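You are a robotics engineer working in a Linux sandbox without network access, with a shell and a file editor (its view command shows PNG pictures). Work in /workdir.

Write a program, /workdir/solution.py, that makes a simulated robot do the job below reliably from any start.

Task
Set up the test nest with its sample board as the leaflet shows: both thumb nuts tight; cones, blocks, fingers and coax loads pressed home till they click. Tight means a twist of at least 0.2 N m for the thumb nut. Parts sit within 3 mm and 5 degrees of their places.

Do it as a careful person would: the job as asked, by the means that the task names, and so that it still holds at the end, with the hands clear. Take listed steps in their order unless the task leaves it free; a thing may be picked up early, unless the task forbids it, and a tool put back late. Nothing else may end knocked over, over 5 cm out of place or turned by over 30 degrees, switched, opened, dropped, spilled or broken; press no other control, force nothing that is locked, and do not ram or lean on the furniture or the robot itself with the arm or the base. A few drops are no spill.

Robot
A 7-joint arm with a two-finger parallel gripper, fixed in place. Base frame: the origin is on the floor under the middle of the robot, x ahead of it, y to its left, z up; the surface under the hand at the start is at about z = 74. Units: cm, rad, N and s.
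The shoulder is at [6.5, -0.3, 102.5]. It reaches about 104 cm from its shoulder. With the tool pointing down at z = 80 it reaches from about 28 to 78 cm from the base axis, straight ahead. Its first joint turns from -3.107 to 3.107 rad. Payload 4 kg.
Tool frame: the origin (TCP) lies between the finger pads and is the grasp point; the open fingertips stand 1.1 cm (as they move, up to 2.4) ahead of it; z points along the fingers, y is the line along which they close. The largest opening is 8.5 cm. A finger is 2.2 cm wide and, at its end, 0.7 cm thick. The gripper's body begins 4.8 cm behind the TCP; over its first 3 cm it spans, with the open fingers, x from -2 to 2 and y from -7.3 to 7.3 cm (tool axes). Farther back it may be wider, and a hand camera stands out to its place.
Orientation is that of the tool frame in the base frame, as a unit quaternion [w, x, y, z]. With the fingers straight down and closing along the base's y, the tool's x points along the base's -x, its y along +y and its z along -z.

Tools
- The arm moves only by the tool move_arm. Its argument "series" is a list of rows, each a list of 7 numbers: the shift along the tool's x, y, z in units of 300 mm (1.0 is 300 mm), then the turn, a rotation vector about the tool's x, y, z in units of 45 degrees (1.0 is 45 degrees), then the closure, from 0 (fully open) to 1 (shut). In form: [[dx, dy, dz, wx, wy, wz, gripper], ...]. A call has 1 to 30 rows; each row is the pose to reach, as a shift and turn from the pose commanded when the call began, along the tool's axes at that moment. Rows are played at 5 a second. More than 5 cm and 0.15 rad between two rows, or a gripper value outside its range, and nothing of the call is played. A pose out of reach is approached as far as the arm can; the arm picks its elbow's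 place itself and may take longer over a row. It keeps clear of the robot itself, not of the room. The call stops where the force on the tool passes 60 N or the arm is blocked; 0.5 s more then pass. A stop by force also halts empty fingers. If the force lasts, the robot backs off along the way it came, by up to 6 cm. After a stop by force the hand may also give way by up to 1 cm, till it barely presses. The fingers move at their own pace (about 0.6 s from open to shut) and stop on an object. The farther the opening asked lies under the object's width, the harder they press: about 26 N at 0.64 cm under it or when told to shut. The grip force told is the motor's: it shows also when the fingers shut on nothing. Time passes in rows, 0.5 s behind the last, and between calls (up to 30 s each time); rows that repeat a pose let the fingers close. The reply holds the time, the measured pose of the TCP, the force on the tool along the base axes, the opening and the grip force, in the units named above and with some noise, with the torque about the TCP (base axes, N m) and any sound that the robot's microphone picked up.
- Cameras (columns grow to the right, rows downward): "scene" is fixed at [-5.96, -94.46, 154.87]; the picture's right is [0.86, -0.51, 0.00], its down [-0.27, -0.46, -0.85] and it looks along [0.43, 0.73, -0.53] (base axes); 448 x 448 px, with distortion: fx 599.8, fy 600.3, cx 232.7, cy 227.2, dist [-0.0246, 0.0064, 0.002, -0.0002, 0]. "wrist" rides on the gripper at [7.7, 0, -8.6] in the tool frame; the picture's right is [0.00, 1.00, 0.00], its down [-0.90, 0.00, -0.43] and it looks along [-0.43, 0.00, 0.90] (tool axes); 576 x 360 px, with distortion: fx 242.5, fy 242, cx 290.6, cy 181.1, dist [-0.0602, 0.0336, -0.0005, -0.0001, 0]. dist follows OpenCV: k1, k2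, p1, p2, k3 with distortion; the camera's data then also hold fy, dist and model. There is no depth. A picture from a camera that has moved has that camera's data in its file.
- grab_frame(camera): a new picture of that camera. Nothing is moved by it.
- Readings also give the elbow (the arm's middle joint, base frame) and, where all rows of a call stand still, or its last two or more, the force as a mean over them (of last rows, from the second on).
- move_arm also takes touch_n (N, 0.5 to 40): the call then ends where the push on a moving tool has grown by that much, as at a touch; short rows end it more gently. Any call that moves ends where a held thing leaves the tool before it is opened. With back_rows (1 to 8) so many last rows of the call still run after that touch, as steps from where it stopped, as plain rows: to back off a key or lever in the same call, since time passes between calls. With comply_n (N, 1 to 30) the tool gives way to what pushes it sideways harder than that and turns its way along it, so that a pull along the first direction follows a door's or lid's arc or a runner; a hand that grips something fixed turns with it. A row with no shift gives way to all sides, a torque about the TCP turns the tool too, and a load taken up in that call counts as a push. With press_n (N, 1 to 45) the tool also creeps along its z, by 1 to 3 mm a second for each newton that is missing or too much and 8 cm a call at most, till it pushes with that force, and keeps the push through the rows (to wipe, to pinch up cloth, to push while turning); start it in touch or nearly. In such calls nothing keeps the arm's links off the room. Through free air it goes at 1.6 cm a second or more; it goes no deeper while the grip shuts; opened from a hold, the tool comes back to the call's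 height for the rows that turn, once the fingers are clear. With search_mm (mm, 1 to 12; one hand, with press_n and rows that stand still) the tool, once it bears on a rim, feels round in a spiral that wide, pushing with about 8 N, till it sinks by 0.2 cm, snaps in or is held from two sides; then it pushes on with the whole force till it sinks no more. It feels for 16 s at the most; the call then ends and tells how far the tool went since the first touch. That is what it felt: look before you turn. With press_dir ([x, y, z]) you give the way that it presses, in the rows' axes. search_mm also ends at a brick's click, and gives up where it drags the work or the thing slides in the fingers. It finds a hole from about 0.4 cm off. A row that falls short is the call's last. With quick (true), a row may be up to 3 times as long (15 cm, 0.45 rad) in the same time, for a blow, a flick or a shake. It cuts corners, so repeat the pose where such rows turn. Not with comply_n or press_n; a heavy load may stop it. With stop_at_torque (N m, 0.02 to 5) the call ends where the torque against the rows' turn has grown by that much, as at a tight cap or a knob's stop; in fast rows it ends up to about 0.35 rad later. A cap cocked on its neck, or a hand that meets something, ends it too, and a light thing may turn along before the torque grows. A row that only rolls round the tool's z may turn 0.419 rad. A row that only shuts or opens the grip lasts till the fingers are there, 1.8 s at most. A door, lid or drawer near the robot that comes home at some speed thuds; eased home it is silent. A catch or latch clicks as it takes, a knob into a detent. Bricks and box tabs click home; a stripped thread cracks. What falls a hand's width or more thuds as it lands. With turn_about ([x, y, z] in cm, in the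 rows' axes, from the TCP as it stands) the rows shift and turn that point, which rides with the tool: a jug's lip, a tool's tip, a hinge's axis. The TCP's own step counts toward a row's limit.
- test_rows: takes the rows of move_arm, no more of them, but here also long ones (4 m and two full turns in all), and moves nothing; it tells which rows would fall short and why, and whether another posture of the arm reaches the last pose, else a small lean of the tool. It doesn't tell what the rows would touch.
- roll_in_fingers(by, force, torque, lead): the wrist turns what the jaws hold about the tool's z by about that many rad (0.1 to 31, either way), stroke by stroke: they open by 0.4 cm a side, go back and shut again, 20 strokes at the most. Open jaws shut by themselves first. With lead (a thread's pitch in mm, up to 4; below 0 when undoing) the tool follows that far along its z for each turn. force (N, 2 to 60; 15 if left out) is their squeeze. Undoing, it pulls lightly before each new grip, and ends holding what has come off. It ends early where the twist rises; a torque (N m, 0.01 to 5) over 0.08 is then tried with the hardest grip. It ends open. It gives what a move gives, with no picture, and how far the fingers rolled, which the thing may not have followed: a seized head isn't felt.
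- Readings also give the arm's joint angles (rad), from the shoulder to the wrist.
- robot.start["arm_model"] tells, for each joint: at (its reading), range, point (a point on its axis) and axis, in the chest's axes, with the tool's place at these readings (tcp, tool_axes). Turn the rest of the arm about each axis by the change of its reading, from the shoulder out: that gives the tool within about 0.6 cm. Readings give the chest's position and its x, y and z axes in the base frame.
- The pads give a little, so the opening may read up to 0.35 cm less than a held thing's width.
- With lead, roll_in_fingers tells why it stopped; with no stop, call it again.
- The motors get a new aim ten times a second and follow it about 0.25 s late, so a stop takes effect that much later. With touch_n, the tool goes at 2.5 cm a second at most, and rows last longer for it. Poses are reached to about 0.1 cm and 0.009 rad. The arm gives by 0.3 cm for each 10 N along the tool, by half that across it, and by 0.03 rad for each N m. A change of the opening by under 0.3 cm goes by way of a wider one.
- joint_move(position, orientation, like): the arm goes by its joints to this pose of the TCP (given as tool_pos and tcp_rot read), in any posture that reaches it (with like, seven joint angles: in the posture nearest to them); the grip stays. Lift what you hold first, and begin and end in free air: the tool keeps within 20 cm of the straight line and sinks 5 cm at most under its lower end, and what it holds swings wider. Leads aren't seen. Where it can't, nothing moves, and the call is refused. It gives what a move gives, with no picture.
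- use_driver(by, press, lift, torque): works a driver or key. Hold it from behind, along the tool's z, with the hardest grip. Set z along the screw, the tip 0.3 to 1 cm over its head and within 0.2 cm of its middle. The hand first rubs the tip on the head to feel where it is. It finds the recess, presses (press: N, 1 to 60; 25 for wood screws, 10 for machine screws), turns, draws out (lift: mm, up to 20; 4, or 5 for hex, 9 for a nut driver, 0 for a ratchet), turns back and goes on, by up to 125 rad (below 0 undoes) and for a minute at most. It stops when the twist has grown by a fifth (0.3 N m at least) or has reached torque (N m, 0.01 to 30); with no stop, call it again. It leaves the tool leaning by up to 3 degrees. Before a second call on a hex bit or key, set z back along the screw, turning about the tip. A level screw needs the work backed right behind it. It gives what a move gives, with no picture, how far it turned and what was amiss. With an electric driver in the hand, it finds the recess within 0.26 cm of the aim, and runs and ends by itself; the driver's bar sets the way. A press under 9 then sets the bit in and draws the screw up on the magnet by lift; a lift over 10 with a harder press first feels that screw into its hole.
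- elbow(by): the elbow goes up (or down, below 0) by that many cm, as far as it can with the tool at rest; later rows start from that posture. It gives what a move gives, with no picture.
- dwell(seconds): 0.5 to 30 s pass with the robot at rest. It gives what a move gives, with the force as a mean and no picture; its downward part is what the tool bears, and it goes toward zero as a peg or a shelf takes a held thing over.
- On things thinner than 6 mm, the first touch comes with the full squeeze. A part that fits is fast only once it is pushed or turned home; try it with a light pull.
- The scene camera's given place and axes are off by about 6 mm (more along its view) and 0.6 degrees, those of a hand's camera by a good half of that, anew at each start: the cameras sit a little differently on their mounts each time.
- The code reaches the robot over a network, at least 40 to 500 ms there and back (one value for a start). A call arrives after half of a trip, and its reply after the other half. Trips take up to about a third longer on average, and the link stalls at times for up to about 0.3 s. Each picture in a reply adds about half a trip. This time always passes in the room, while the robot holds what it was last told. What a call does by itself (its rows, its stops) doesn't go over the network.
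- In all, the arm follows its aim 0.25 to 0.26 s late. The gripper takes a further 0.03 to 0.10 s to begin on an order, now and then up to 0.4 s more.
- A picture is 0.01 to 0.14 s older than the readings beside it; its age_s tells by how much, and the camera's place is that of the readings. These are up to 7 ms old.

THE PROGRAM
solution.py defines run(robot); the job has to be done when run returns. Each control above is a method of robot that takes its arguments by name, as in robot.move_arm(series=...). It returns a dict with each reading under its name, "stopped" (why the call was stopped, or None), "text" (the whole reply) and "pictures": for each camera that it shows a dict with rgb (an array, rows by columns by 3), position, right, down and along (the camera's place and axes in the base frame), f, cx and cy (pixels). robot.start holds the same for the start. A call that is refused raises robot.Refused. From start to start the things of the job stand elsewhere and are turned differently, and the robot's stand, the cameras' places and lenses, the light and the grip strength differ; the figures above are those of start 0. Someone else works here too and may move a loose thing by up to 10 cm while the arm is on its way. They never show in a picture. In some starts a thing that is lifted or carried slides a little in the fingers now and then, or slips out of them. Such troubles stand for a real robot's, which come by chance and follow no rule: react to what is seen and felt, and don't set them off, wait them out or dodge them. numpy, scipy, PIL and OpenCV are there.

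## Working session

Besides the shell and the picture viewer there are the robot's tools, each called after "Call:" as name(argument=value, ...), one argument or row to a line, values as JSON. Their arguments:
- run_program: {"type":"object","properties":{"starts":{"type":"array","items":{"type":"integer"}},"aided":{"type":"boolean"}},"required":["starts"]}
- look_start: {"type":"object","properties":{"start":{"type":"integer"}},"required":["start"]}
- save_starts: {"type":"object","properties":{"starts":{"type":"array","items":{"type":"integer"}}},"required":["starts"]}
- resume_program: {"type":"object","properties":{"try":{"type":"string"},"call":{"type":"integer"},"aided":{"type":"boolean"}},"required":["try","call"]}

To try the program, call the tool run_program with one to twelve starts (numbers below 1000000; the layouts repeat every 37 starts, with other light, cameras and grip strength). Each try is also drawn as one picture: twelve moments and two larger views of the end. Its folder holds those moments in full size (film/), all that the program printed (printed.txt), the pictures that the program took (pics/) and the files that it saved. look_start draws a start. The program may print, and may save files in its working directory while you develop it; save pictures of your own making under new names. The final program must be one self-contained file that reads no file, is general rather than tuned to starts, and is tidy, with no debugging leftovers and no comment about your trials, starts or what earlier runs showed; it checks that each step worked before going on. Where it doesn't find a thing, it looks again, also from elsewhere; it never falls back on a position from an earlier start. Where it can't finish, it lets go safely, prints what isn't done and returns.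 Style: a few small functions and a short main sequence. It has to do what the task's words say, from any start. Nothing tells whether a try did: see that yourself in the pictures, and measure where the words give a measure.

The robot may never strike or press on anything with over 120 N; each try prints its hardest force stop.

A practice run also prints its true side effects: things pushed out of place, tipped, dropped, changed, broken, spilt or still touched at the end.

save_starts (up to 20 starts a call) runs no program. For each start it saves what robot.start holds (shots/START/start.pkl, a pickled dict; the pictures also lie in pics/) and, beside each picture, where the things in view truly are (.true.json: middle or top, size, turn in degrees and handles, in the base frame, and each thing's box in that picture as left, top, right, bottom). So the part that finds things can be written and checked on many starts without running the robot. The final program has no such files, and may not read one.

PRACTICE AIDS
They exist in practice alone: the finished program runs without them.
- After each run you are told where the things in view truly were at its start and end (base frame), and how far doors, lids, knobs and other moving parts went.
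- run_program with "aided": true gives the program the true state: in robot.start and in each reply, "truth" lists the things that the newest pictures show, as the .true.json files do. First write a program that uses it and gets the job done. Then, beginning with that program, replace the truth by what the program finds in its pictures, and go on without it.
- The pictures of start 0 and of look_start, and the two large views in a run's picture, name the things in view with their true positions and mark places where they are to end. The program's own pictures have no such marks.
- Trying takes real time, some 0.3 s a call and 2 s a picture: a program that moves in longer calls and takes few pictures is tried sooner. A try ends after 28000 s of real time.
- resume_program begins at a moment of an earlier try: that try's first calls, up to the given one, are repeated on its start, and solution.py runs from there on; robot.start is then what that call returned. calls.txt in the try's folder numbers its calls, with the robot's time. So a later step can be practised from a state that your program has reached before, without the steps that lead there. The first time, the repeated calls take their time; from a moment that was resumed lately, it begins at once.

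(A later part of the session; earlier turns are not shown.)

View /workdir/v/b.png

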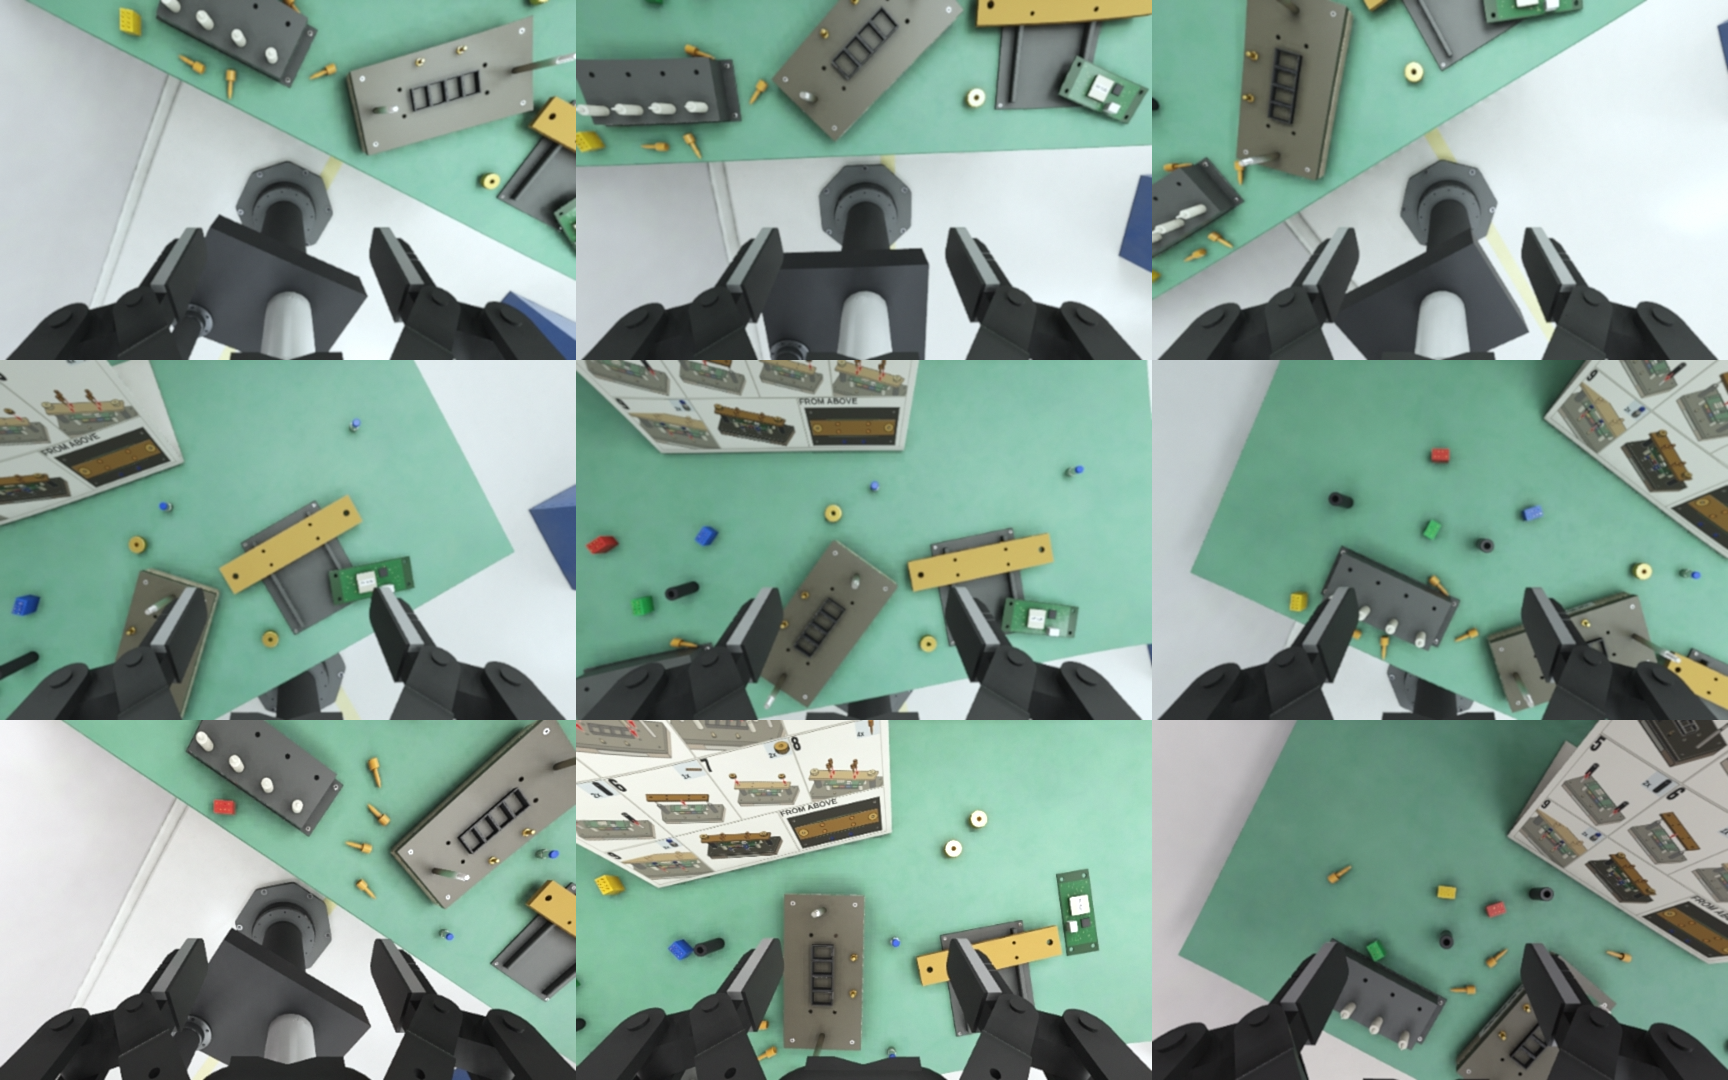

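```bash
cd /workdir && ls -la . src dev && cat src/10_geometry.py src/20_models.py
```

```text
.:
total 64
drwxr-xr-x  9 agent agent  4096 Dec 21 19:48 .
drwxr-xr-x 22 root  root   4096 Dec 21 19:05 ..
drwxr-xr-x  2 agent agent  4096 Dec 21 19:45 dev
drwxr-xr-x  2 agent agent  4096 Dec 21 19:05 pics
drwxr-xr-x 23 agent agent  4096 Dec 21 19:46 runs
drwxr-xr-x 39 agent agent  4096 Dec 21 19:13 shots
-rw-r--r--  1 agent agent 22581 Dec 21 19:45 solution.py
drwxr-xr-x  2 agent agent  4096 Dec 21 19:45 src
drwxr-xr-x  3 agent agent  4096 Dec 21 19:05 start0
drwxr-xr-x  2 agent agent  4096 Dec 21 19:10 v

dev:
total 48
drwxr-xr-x 2 agent agent 4096 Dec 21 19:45 .
drwxr-xr-x 9 agent agent 4096 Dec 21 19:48 ..
-rw-r--r-- 1 agent agent 1515 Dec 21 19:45 arm0.py
-rw-r--r-- 1 agent agent 3467 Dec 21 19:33 base0.py
-rw-r--r-- 1 agent agent  440 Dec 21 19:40 cal0.pkl
-rw-r--r-- 1 agent agent  774 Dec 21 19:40 m1.py
-rw-r--r-- 1 agent agent 3512 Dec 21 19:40 m2.py
-rw-r--r-- 1 agent agent 1438 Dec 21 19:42 m3.py
-rw-r--r-- 1 agent agent 2924 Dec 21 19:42 meas.py
-rw-r--r-- 1 agent agent  688 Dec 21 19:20 mont.py
-rw-r--r-- 1 agent agent  684 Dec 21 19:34 side.py
-rw-r--r-- 1 agent agent  457 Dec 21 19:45 t_ik.py

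src:
total 32
drwxr-xr-x 2 agent agent 4096 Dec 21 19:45 .
drwxr-xr-x 9 agent agent 4096 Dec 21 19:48 ..
-rw-r--r-- 1 agent agent 7089 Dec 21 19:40 10_geometry.py
-rw-r--r-- 1 agent agent 2137 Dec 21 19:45 20_models.py
-rw-r--r-- 1 agent agent 7744 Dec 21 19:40 30_view.py
-rw-r--r-- 1 agent agent 2750 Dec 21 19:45 40_kinematics.py
"""Sets up the test nest as its leaflet shows. Lengths are in cm, angles in rad, forces in N."""
import itertools
from dataclasses import dataclass, field

import cv2
import numpy as np
from scipy.spatial.transform import Rotation

cv2.setNumThreads(1)
X, Y, Z = np.eye(3)
BENCH = 74.0


# ---------------------------------------------------------------- poses (4 x 4 matrices)

def shift(*by):
    T = np.eye(4)
    T[:3, 3] = np.hstack(by)
    return T


def turn(rotvec, about=(0, 0, 0)):
    T = np.eye(4)
    T[:3, :3] = cv2.Rodrigues(np.asarray(rotvec, float))[0]
    T[:3, 3] = about - T[:3, :3] @ about
    return T


def inv(T):
    return np.linalg.inv(T)


def carry(T, points):
    return np.asarray(points) @ T[:3, :3].T + T[:3, 3]


def rotvec(T):
    return Rotation.from_matrix(T[:3, :3]).as_rotvec()


def norm(v):
    return np.linalg.norm(v, axis=-1)


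def unit(v):
    return v / np.maximum(norm(v), 1e-9)[..., None]


def wrap(angle):
    return (angle + np.pi) % (2 * np.pi) - np.pi


def heading(v):
    return np.arctan2(v[1], v[0])


def apart(A, B):
    """Distance and angle between two poses."""
    return norm(A[:3, 3] - B[:3, 3]), norm(rotvec(inv(A) @ B))


def between(A, B, share):
    T = A @ turn(share * rotvec(inv(A) @ B))
    T[:3, 3] = A[:3, 3] + share * (B[:3, 3] - A[:3, 3])
    return T


def spread(lo, hi, step):
    return np.linspace(lo, hi, max(2, int(np.ceil(abs(hi - lo) / step)) + 1))


def circle(x, y, z, r, step):
    """Points on a level circle, and their outward directions."""
    a = np.linspace(0, 2 * np.pi, max(14, int(2 * np.pi * r / step)), endpoint=False)
    out = np.column_stack([np.cos(a), np.sin(a), 0 * a])
    return np.array([x, y, z]) + r * out, out


# ---------------------------------------------------------------- shapes

class Shape:
    """A body of boxes (x0, x1, y0, y1, z0, z1) and upright rods (x, y, z0, z1, r0, r1).

    Rings (x, y, z, r) are the rims of holes and screws that show from above.
    """

    def __init__(self, boxes=(), rods=(), rings=(), step=0.25):
        self.boxes = np.array(boxes, float).reshape(-1, 3, 2)
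        self.rods = np.array(rods, float).reshape(-1, 6)
        self.rings, self.step = rings, step
        self.skin = self._skin(2 * step)
        self.middle = (self.skin.min(0) + self.skin.max(0)) / 2
        self.radius = norm(self.skin - self.middle).max()
        self.creases = [np.vstack(column) for column in zip(*self._creases())]

    def _skin(self, step):
        points = []
        for box in self.boxes:
            grid = np.stack(np.meshgrid(*[spread(*side, step) for side in box]), -1).reshape(-1, 3)
            points.append(grid[np.isclose(grid[:, :, None], box).any((1, 2))])
        for x, y, z0, z1, r0, r1 in self.rods:
            points += [circle(x, y, z, np.interp(z, (z0, z1), (r0, r1)), step)[0] for z in spread(z0, z1, step)]
        return np.vstack(points)

    def _creases(self):
        """Yields edge points with their direction and the normals of the two faces that meet there."""
        for box, k, i, j in itertools.product(self.boxes, range(3), (0, 1), (0, 1)):
            a, b = (k + 1) % 3, (k + 2) % 3
            along = spread(*box[k], self.step)
            points = np.zeros((len(along) - 1, 3))
            points[:, k], points[:, a], points[:, b] = (along[1:] + along[:-1]) / 2, box[a, i], box[b, j]
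            axes = np.eye(3)[:, None] + 0 * points
            yield points, axes[k], (2 * i - 1) * axes[a], (2 * j - 1) * axes[b]
        for x, y, z0, z1, r0, r1 in self.rods:
            for z, r, face, joined in ((z0, r0, -Z, (2, 3, 5)), (z1, r1, Z, (3, 2, 4))):
                if not any(np.allclose(rod[[0, 1, joined[1], joined[2]]], (x, y, z, r)) for rod in self.rods):
                    points, out = circle(x, y, z, r, self.step)
                    yield points, np.cross(Z, out), out, face + 0 * out
        for ring in self.rings:
            points, out = circle(*ring, self.step / 2)
            yield points, np.cross(Z, out), Z + 0 * out, Z + 0 * out

    def edges(self, eye):
        """The points and directions of the edges that face an eye."""
        points, along, first, second = self.creases
        seen = (((eye - points) * first).sum(1) > 0) | (((eye - points) * second).sum(1) > 0)
        points, along = [points[seen]], [along[seen]]
        for x, y, z0, z1, r0, r1 in self.rods:
            to_eye = eye - (x, y, z0)
            cosine = (r0 + (r1 - r0) * to_eye[2] / (z1 - z0)) / max(norm(to_eye[:2]), 1e-6)
            for side in (-1, 1) if abs(cosine) < 1 else ():
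                angle = heading(to_eye) + side * np.arccos(cosine)
                out = np.array([np.cos(angle), np.sin(angle), 0])
                a, b = (x, y, z0) + r0 * out, (x, y, z1) + r1 * out
                share = spread(0, 1, self.step / (z1 - z0))
                points.append(a + (share[1:] + share[:-1])[:, None] / 2 * (b - a))
                along.append(unit(b - a) + 0 * points[-1])
        return np.vstack(points), np.vstack(along)

    def distance(self, points):
        """How far points lie from the body; below 0 inside it."""
        nearest = np.full(len(points), np.inf)
        for box in self.boxes:
            over = np.abs(points - box.mean(1)) - (box[:, 1] - box[:, 0]) / 2
            nearest = np.minimum(nearest, norm(np.maximum(over, 0)) + np.minimum(over.max(1), 0))
        for x, y, z0, z1, r0, r1 in self.rods:
            side = np.hypot(points[:, 0] - x, points[:, 1] - y) - np.interp(points[:, 2], (z0, z1), (r0, r1))
            end = np.maximum(z0 - points[:, 2], points[:, 2] - z1)
            outside = np.hypot(np.maximum(side, 0), np.maximum(end, 0))
            nearest = np.minimum(nearest, outside + np.minimum(np.maximum(side, end), 0))
        return nearest

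    def hides(self, points, eye):
        """Which points the body hides from an eye."""
        rays = eye - points
        rays = np.where(np.abs(rays) < 1e-9, 1e-9, rays)
        hidden = np.zeros(len(points), bool)
        start = 0.06 / norm(rays)
        for box in self.boxes:
            a, b = (box[:, 0] + 0.01 - points) / rays, (box[:, 1] - 0.01 - points) / rays
            hidden |= np.maximum(np.minimum(a, b).max(1), start) < np.minimum(np.maximum(a, b).min(1), 1)
        for x, y, z0, z1, r0, r1 in self.rods:
            a, b = (z0 + 0.01 - points[:, 2]) / rays[:, 2], (z1 - 0.01 - points[:, 2]) / rays[:, 2]
            lo, hi = np.maximum(np.minimum(a, b), start), np.minimum(np.maximum(a, b), 1)
            closest = np.clip((((x, y) - points[:, :2]) * rays[:, :2]).sum(1) / (rays[:, :2] ** 2).sum(1), lo, hi)
            at = points + closest[:, None] * rays
            hidden |= (lo < hi) & (norm(at[:, :2] - (x, y)) < np.interp(at[:, 2], (z0, z1), (r0, r1)) - 0.03)
        return hidden


def box(half_x, half_y, z0, z1, x=0.0, y=0.0):
    return x - half_x, x + half_x, y - half_y, y + half_y, z0, z1


def rod(r, z0, z1, x=0.0, y=0.0, to=None):
    return x, y, z0, z1, r, r if to is None else to


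def corners(x, y):
    return [(-x, y), (x, y), (-x, -y), (x, -y)]


# ---------------------------------------------------------------- the things of the job

DECK, BOARD_SEAT, PLATE_SEAT, PLATE_TOP, POST_TOP = 3.4, 6.1, 8.4, 9.2, 10.7
CONE_HOLES, FINGER_HOLES = corners(6.4, 2.0), corners(4.4, 1.3)
POSTS, JACKS = [(-10.5, 0), (10.5, 0)], [(-3.0, -5.0), (3.0, -5.0)]
POCKETS = {'yellow': -3.75, 'red': -1.25, 'blue': 1.25, 'green': 3.75}
CONE_STANDS = [(x, -2.5) for x in (-7.5, -2.5, 2.5, 7.5)]

BASE = Shape([box(13, 6.5, 0, DECK), box(4.95, 1.7, DECK, DECK + 0.6)],
             [part for at in POSTS for part in (rod(0.5, DECK, 9.1, *at), rod(0.4, 9.1, POST_TOP, *at))]
             + [part for at in JACKS for part in (rod(0.5, DECK, 3.65, *at), rod(0.25, 3.65, 4.6, *at))],
             [(*at, DECK, 0.3) for at in CONE_HOLES] + [(*at, DECK, 0.36) for at in corners(11.53, 5.02)], 0.3)
HOLDER = Shape([box(9.7, 4.5, 0.3, 3.4), box(11.5, 4.5, 0, 0.3)],
               rings=[(x, -y, 3.4, 0.3) for x, y in CONE_STANDS], step=0.3)
TRAY = Shape([box(7.5, 9.5, 0, 0.3), box(0.4, 8.5, 0.3, 1.6, -5), box(0.4, 8.5, 0.3, 1.6, 5)],
             rings=[(*at, 0.3, 0.3) for at in corners(6.93, 8.93)], step=0.3)
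LEAFLET = Shape([(-21.2, 21.2, 0, 0.3, 0, 30.4)], step=0.5)
LEAFLET_LEAN = turn(np.radians(-30) * X)
CONE = Shape(rods=[rod(0.28, -1, 0), rod(0.7, 0, 2.7), rod(0.27, 2.7, 3.1), rod(0.27, 3.1, 3.8, to=0.09)], step=0.15)
BLOCK = Shape([box(0.9, 1.4, 0, 2.12)], step=0.15)
BOARD = Shape([box(7.5, 2.9, 0, 0.16), box(1.6, 1.6, 0.16, 0.72, -1.4), box(0.9, 0.6, 0.16, 1.13, 2.1, -1.9),
               box(0.8, 0.8, 0.16, 0.3, 2.0, 0.9)], rings=[(*at, 0.16, 0.33) for at in CONE_HOLES])
SLEEVE = Shape(rods=[rod(1.09, 0, 5)], rings=[(0, 0, 5, 0.54)], step=0.15)
PLATE = Shape([box(12.23, 2.51, 0, 0.8)],
              rings=[(*at, 0.8, 0.29) for at in FINGER_HOLES] + [(*at, 0.8, 0.52) for at in POSTS])
NUT = Shape(rods=[rod(0.8, 0, 0.55), rod(1.38, 0.55, 1.5)], rings=[(0, 0, 1.5, 0.43)], step=0.15)
FINGER = Shape(rods=[rod(0.11, -2.9, -1.9, to=0.29), rod(0.29, -1.9, 0), rod(0.69, 0, 1.37)], step=0.15)
LOAD = Shape(rods=[rod(0.72, 0, 1.05), rod(0.6, 1.05, 2.03), rod(0.62, 2.03, 2.33)], step=0.15)
```

```bash
cd /workdir && cat src/30_view.py src/40_kinematics.py dev/arm0.py
```

```text
# ---------------------------------------------------------------- pictures and edge fitting

class View:
    """A picture, the pose of its camera, and the shapes (with poses) of the hand that stand in it."""

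    def __init__(self, picture, correction=np.eye(4), screens=()):
        self.rgb, self.screens = picture['rgb'], screens
        self.given = shift(picture['position'])
        axes = np.column_stack([picture[k] for k in ('right', 'down', 'along')])
        self.given[:3, :3] = Rotation.from_matrix(axes).as_matrix()
        self.pose = self.given @ correction
        self.lens = np.array([[picture['f'], 0, picture['cx']],
                              [0, picture.get('fy', picture['f']), picture['cy']], [0, 0, 1]])
        self.dist = np.array(picture.get('dist', np.zeros(5)), float)

    @property
    def eye(self):
        return self.pose[:3, 3]

    def project(self, points):
        local = (np.asarray(points) - self.eye) @ self.pose[:3, :3]
        x, y = np.clip(local[..., :2] / np.maximum(local[..., 2:], 1e-3), -3, 3).T
        k1, k2, p1, p2, k3 = self.dist
        r2 = np.minimum(x * x + y * y, 3)
        gain = 1 + r2 * (k1 + r2 * (k2 + r2 * k3))
        bent = np.array([x * gain + 2 * p1 * x * y + p2 * (r2 + 2 * x * x),
                         y * gain + 2 * p2 * x * y + p1 * (r2 + 2 * y * y)]).T
        return bent * self.lens.diagonal()[:2] + self.lens[:2, 2]

    def rays(self, pixels):
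        flat = cv2.undistortPoints(np.asarray(pixels, float).reshape(-1, 1, 2), self.lens, self.dist)[:, 0]
        return unit(np.column_stack([flat, np.ones(len(flat))])) @ self.pose[:3, :3].T

    def on_level(self, pixels, z):
        rays = self.rays(pixels)
        return self.eye + rays * (z - self.eye[2]) / np.minimum(rays[:, 2:], -1e-3)

    def shows(self, points, screens=(), border=3):
        """Which points are in the picture and hidden by none of the screens."""
        pixels = self.project(points)
        seen = ((pixels > border) & (pixels < np.array(self.rgb.shape[1::-1]) - 1 - border)).all(1)
        for shape, T in [*self.screens, *screens]:
            rays = unit(points[seen] - self.eye)
            middle = carry(T, shape.middle) - self.eye
            if seen.any() and norm(np.cross(rays, middle)).min() < shape.radius:
                seen[seen] = ~shape.hides(carry(inv(T), points[seen]), carry(inv(T), self.eye))
        return seen

    def sample(self, image, pixels):
        pixels = pixels.astype(np.float32)
        return cv2.remap(image, pixels[..., 0], pixels[..., 1], cv2.INTER_LINEAR, borderMode=cv2.BORDER_REPLICATE)

    def tones(self):
        """The colours on a scale that shows steps in the dark as well as in the light."""
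        if not hasattr(self, '_tones'):
            self._tones = np.sqrt(self.rgb.astype(np.float32) + 10) * 24
        return self._tones


def visible_edges(view, shape, T, screens=()):
    points, along = shape.edges(carry(inv(T), view.eye))
    seen = view.shows(carry(T, points), [(shape, T), *screens])
    return points[seen], along[seen]


def edge_offsets(view, points, along, reach):
    """For each edge point: the offset (px) to the picture's nearest edge, its strength, and px per cm."""
    pixels = view.project(points)
    tangent = unit(view.project(points + 0.01 * along) - pixels)
    normal = tangent[:, ::-1] * (1, -1)
    steps = np.arange(-reach - 1.5, reach + 1.6, 0.5)
    line = pixels[:, None] + steps[:, None] * normal[:, None]
    profile = sum(view.sample(view.tones(), line + k * tangent[:, None]) for k in (-0.8, 0, 0.8)) / 3
    slope, steps = norm(profile[:, 4:] - profile[:, :-4]), steps[3:-3]
    before, here, after = slope[:, :-2], slope[:, 1:-1], slope[:, 2:]
    merit = np.where((here >= before) & (here > after), np.sqrt(here) * np.exp(-0.7 * (steps / reach) ** 2), 0)
    best = np.arange(len(points)), merit.argmax(1)
    bend = np.minimum(before[best] - 2 * here[best] + after[best], -1e-6)
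    offset = steps[best[1]] + 0.5 * np.clip((before[best] - after[best]) / (2 * bend), -0.5, 0.5)
    strength = np.where(merit[best] > 0, np.clip((here[best] - 5) / 20, 0, 1), 0)
    gain = np.column_stack([((view.project(points + 0.01 * axis) - pixels) * normal).sum(1) for axis in np.eye(3)])
    return offset, strength, gain / 0.01


def edge_rows(view, edges, T, reach, centre):
    """Offsets, weights and their derivatives for a shift and a turn about a centre, in the base frame."""
    points = carry(T, edges[0])
    offset, strength, gain = edge_offsets(view, points, edges[1] @ T[:3, :3].T, reach)
    return offset, strength, np.hstack([gain, np.cross(points - centre, gain)])


def robust_step(offset, strength, rows, reach, stiffness, drift):
    """The least-squares step that meets most edges, held back by a prior."""
    step = np.zeros(rows.shape[1])
    for scale in (0.6 * reach, 0.35 * reach, 0.25 * reach, 0.2 * reach):
        weight = strength / (1 + ((offset - rows @ step) / max(scale, 0.35)) ** 2) ** 2
        step = np.linalg.solve((rows.T * weight) @ rows + np.diag(stiffness),
                               rows.T @ (weight * offset) - stiffness * drift)
    return step


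def fit(shape, T, views, slack, screens=(), reaches=(6, 4, 2.5, 1.5), axes=np.eye(3)):
    """Lays a shape's edges on those in the pictures; returns its pose and the share of edges that were met.

    slack tells how far the pose may be off: shifts and turns along the given axes.
    """
    stiffness, drift = 1 / np.maximum(slack, 1e-5) ** 2, np.zeros(6)
    basis = np.kron(np.eye(2), axes)
    for reach in (*reaches, None):
        centre = carry(T, shape.middle)
        seen = [(view, visible_edges(view, shape, T, screens)) for view in views]
        rows = [edge_rows(view, edges, T, reach or 1.5, centre) for view, edges in seen if len(edges[0]) > 5]
        if not rows:
            return T, 0.0
        offset, strength, rows = (np.concatenate(column) for column in zip(*rows))
        if reach is None:
            return T, float(np.mean(strength * np.exp(-(offset / 0.8) ** 2)))
        step = robust_step(offset, strength, rows @ basis, reach, stiffness, drift)
        drift += step
        step = basis @ step
        T = shift(step[:3]) @ turn(step[3:], centre) @ T


def calibrate(things, views, correction, reaches=(6, 4, 2.5, 1.5, 1.5)):
    """Finds how the hand camera sits on its mount, from level things seen in many views."""
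    level = [0, 1, 5]
    stiffness = np.r_[1 / np.repeat([0.5, 0.02], 3) ** 2, np.ones(3 * len(things))]
    for reach in reaches:
        stack = []
        for view, (k, thing) in itertools.product(views, enumerate(things)):
            edges = visible_edges(view, thing.shape, thing.pose, [(o.shape, o.pose) for o in things if o is not thing])
            if len(edges[0]) > 30:
                offset, strength, own = edge_rows(view, edges, thing.pose, reach, thing.at)
                about_eye = own[:, 3:] + np.cross(thing.at - view.eye, own[:, :3])
                rows = np.zeros((len(offset), len(stiffness)))
                rows[:, :6] = -np.hstack([own[:, :3] @ view.pose[:3, :3], about_eye @ view.pose[:3, :3]])
                rows[:, 6 + 3 * k:9 + 3 * k] = own[:, level]
                stack.append((offset, strength, rows))
        offset, strength, rows = (np.concatenate(column) for column in zip(*stack))
        step = robust_step(offset, strength, rows, reach, stiffness, 0 * stiffness)
        correction = correction @ shift(step[:3]) @ turn(step[3:6])
        for view in views:
            view.pose = view.given @ correction
        for thing, (x, y, yaw) in zip(things, step[6:].reshape(-1, 3)):
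            thing.pose = shift(x, y, 0) @ turn(yaw * Z, thing.at) @ thing.pose
    return correction


# ---------------------------------------------------------------- the arm's reach and the hand's shape

SHOULDER = np.array([6.0, 0.0, 102.5])
UPPER_ARM, FOREARM, HAND_LENGTH = 42.1, 31.45, 30.95
JOINT_ROOM = np.array([[-2.6, 2.6], [-0.6, 1.9], [-1, 1], [0.22, 2.46], [-2.3, 2.3], [-1.92, 1.92], [-2.8, 2.8]])
DOWN = turn(np.pi * X)
FULL_OPENING = 8.54


def joints_for(T):
    """The joint angles that reach a pose with the elbow up, or None."""
    wrist = T[:3, 3] - HAND_LENGTH * T[:3, 2] - SHOULDER
    span = norm(wrist)
    cosine = (span ** 2 - UPPER_ARM ** 2 - FOREARM ** 2) / (2 * UPPER_ARM * FOREARM)
    if abs(cosine) > 1:
        return None
    swing, bend = heading(wrist), np.arccos(cosine)
    lean = np.arccos(wrist[2] / span) - np.arctan2(FOREARM * np.sin(bend), UPPER_ARM + FOREARM * cosine)
    M = (turn(swing * Z) @ turn((lean + bend) * Y)).T[:3, :3] @ T[:3, :3]
    twist, flex, roll = heading(M[:, 2]), np.arccos(np.clip(M[2, 2], -1, 1)), np.arctan2(-M[2, 1], M[2, 0])
    if abs(twist) > np.pi / 2:
        twist, flex, roll = wrap(twist + np.pi), -flex, wrap(roll + np.pi)
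    q = np.array([swing, lean, 0, bend, -twist, flex, -roll])
    return q if ((q > JOINT_ROOM[:, 0]) & (q < JOINT_ROOM[:, 1])).all() else None


def pose_for(q):
    return (shift(SHOULDER) @ turn(q[0] * Z) @ turn(q[1] * Y) @ shift(UPPER_ARM * Z) @ turn(q[3] * Y)
            @ shift(FOREARM * Z) @ turn(-q[4] * Z) @ turn(q[5] * Y) @ turn((np.pi - q[6]) * Z) @ shift(HAND_LENGTH * Z))


def fingertip(opening):
    """How far the fingertips stand ahead of the TCP."""
    return np.interp(opening, (0, 1.3, 2.1, 3.4, 4.5, 5.55, 6.8, 7.7, 8.54),
                     (2.39, 2.45, 2.43, 2.33, 2.18, 1.99, 1.68, 1.41, 1.1))


def hand_boxes(opening, margin=0.0):
    """The hand as boxes in the tool frame; the margin is added to all but the fingers."""
    half, tip = opening / 2, fingertip(opening)
    finger = np.array([(-1.1, 1.1, half, half + 0.75, tip - 3.8, tip),
                       (-0.8, 0.8, half + 0.7, half + 1.35, tip - 4.2, tip - 0.6),
                       (-1.45, 1.45, half - 0.1, half + 1.7, tip - 5.3, tip - 3.7),
                       (-1.45, 1.45, half, half + 3.3, tip - 6.5, tip - 4.4)])
    body = np.array([(-2, 2, -max(half + 4, 5.5), max(half + 4, 5.5), -7.0, tip - 5.8),
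                     (-2, 2, -7.4, 7.4, -10, -6.5), (-3.9, 3.9, -3.9, 3.9, -21, -10.2),
                     (-5.5, -3, -2.5, 2.5, -12.4, -8.6), (3, 7.9, -4.7, 4.7, -17.2, -14.1),
                     (6.4, 9.9, -1.4, 1.4, -12, -8.6), (3, 7, -1, 1, -13.3, -10.6), (-5, 5, -5, 5, -36, -21)])
    body += margin * np.tile([-1, 1], 3)
    return np.vstack([finger, finger[:, [0, 1, 3, 2, 4, 5]] * (1, 1, -1, -1, 1, 1), body]).reshape(-1, 3, 2)
import pickle,time
def read_pose(rep):
    w,*v=rep['tcp_rot']; T=shift(rep['tool_pos']); T[:3,:3]=Rotation.from_quat([*v,w]).as_matrix(); return T
class Arm:
    def __init__(s,robot):
        s.robot=robot; s.closure=0.; s.note(robot.start); s.aim=s.pose
    def note(s,rep):
        s.rep=rep; s.pose=read_pose(rep); return rep
    def play(s,poses,**kw):
        for k in range(0,len(poses),30):
            rows=[]
            for T in poses[k:k+30]:
                D=inv(s.aim)@T; rows.append([float(x) for x in (*D[:3,3]/30,*rotvec(D)/(np.pi/4),s.closure)])
            rep=s.note(s.robot.move_arm(series=rows,**kw)); s.aim=T
            if rep['stopped'] or 'out of reach' in rep['text'] or 'press_n' in kw:
                s.aim=s.pose; return rep
        return rep
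    def line(s,T,step=4.5,hold=0,**kw):
        d,a=apart(s.aim,T); n=int(max(1,np.ceil(d/step),np.ceil(a/.14)))
        return s.play([between(s.aim,T,k/n) for k in range(1,n+1)]+[T]*hold,**kw)
    def jm(s,T):
        x,y,z,w=Rotation.from_matrix(T[:3,:3]).as_quat()
        s.note(s.robot.joint_move(position=T[:3,3].tolist(),orientation=[w,x,y,z],like=joints_for(T).tolist())); s.aim=T
    def shot(s,name,cam='wrist'):
        rep=s.robot.grab_frame(camera=cam); pic=dict(rep['pictures'][cam]); pic['tool_pos']=s.pose[:3,3]; pic['R']=s.pose[:3,:3]; pic['truth']=rep.get('truth'); pic['grip']=s.rep['grip_width']
        pickle.dump(pic,open(name+'.pkl','wb')); return pic
np.set_printoptions(precision=3,suppress=True,linewidth=200)
```

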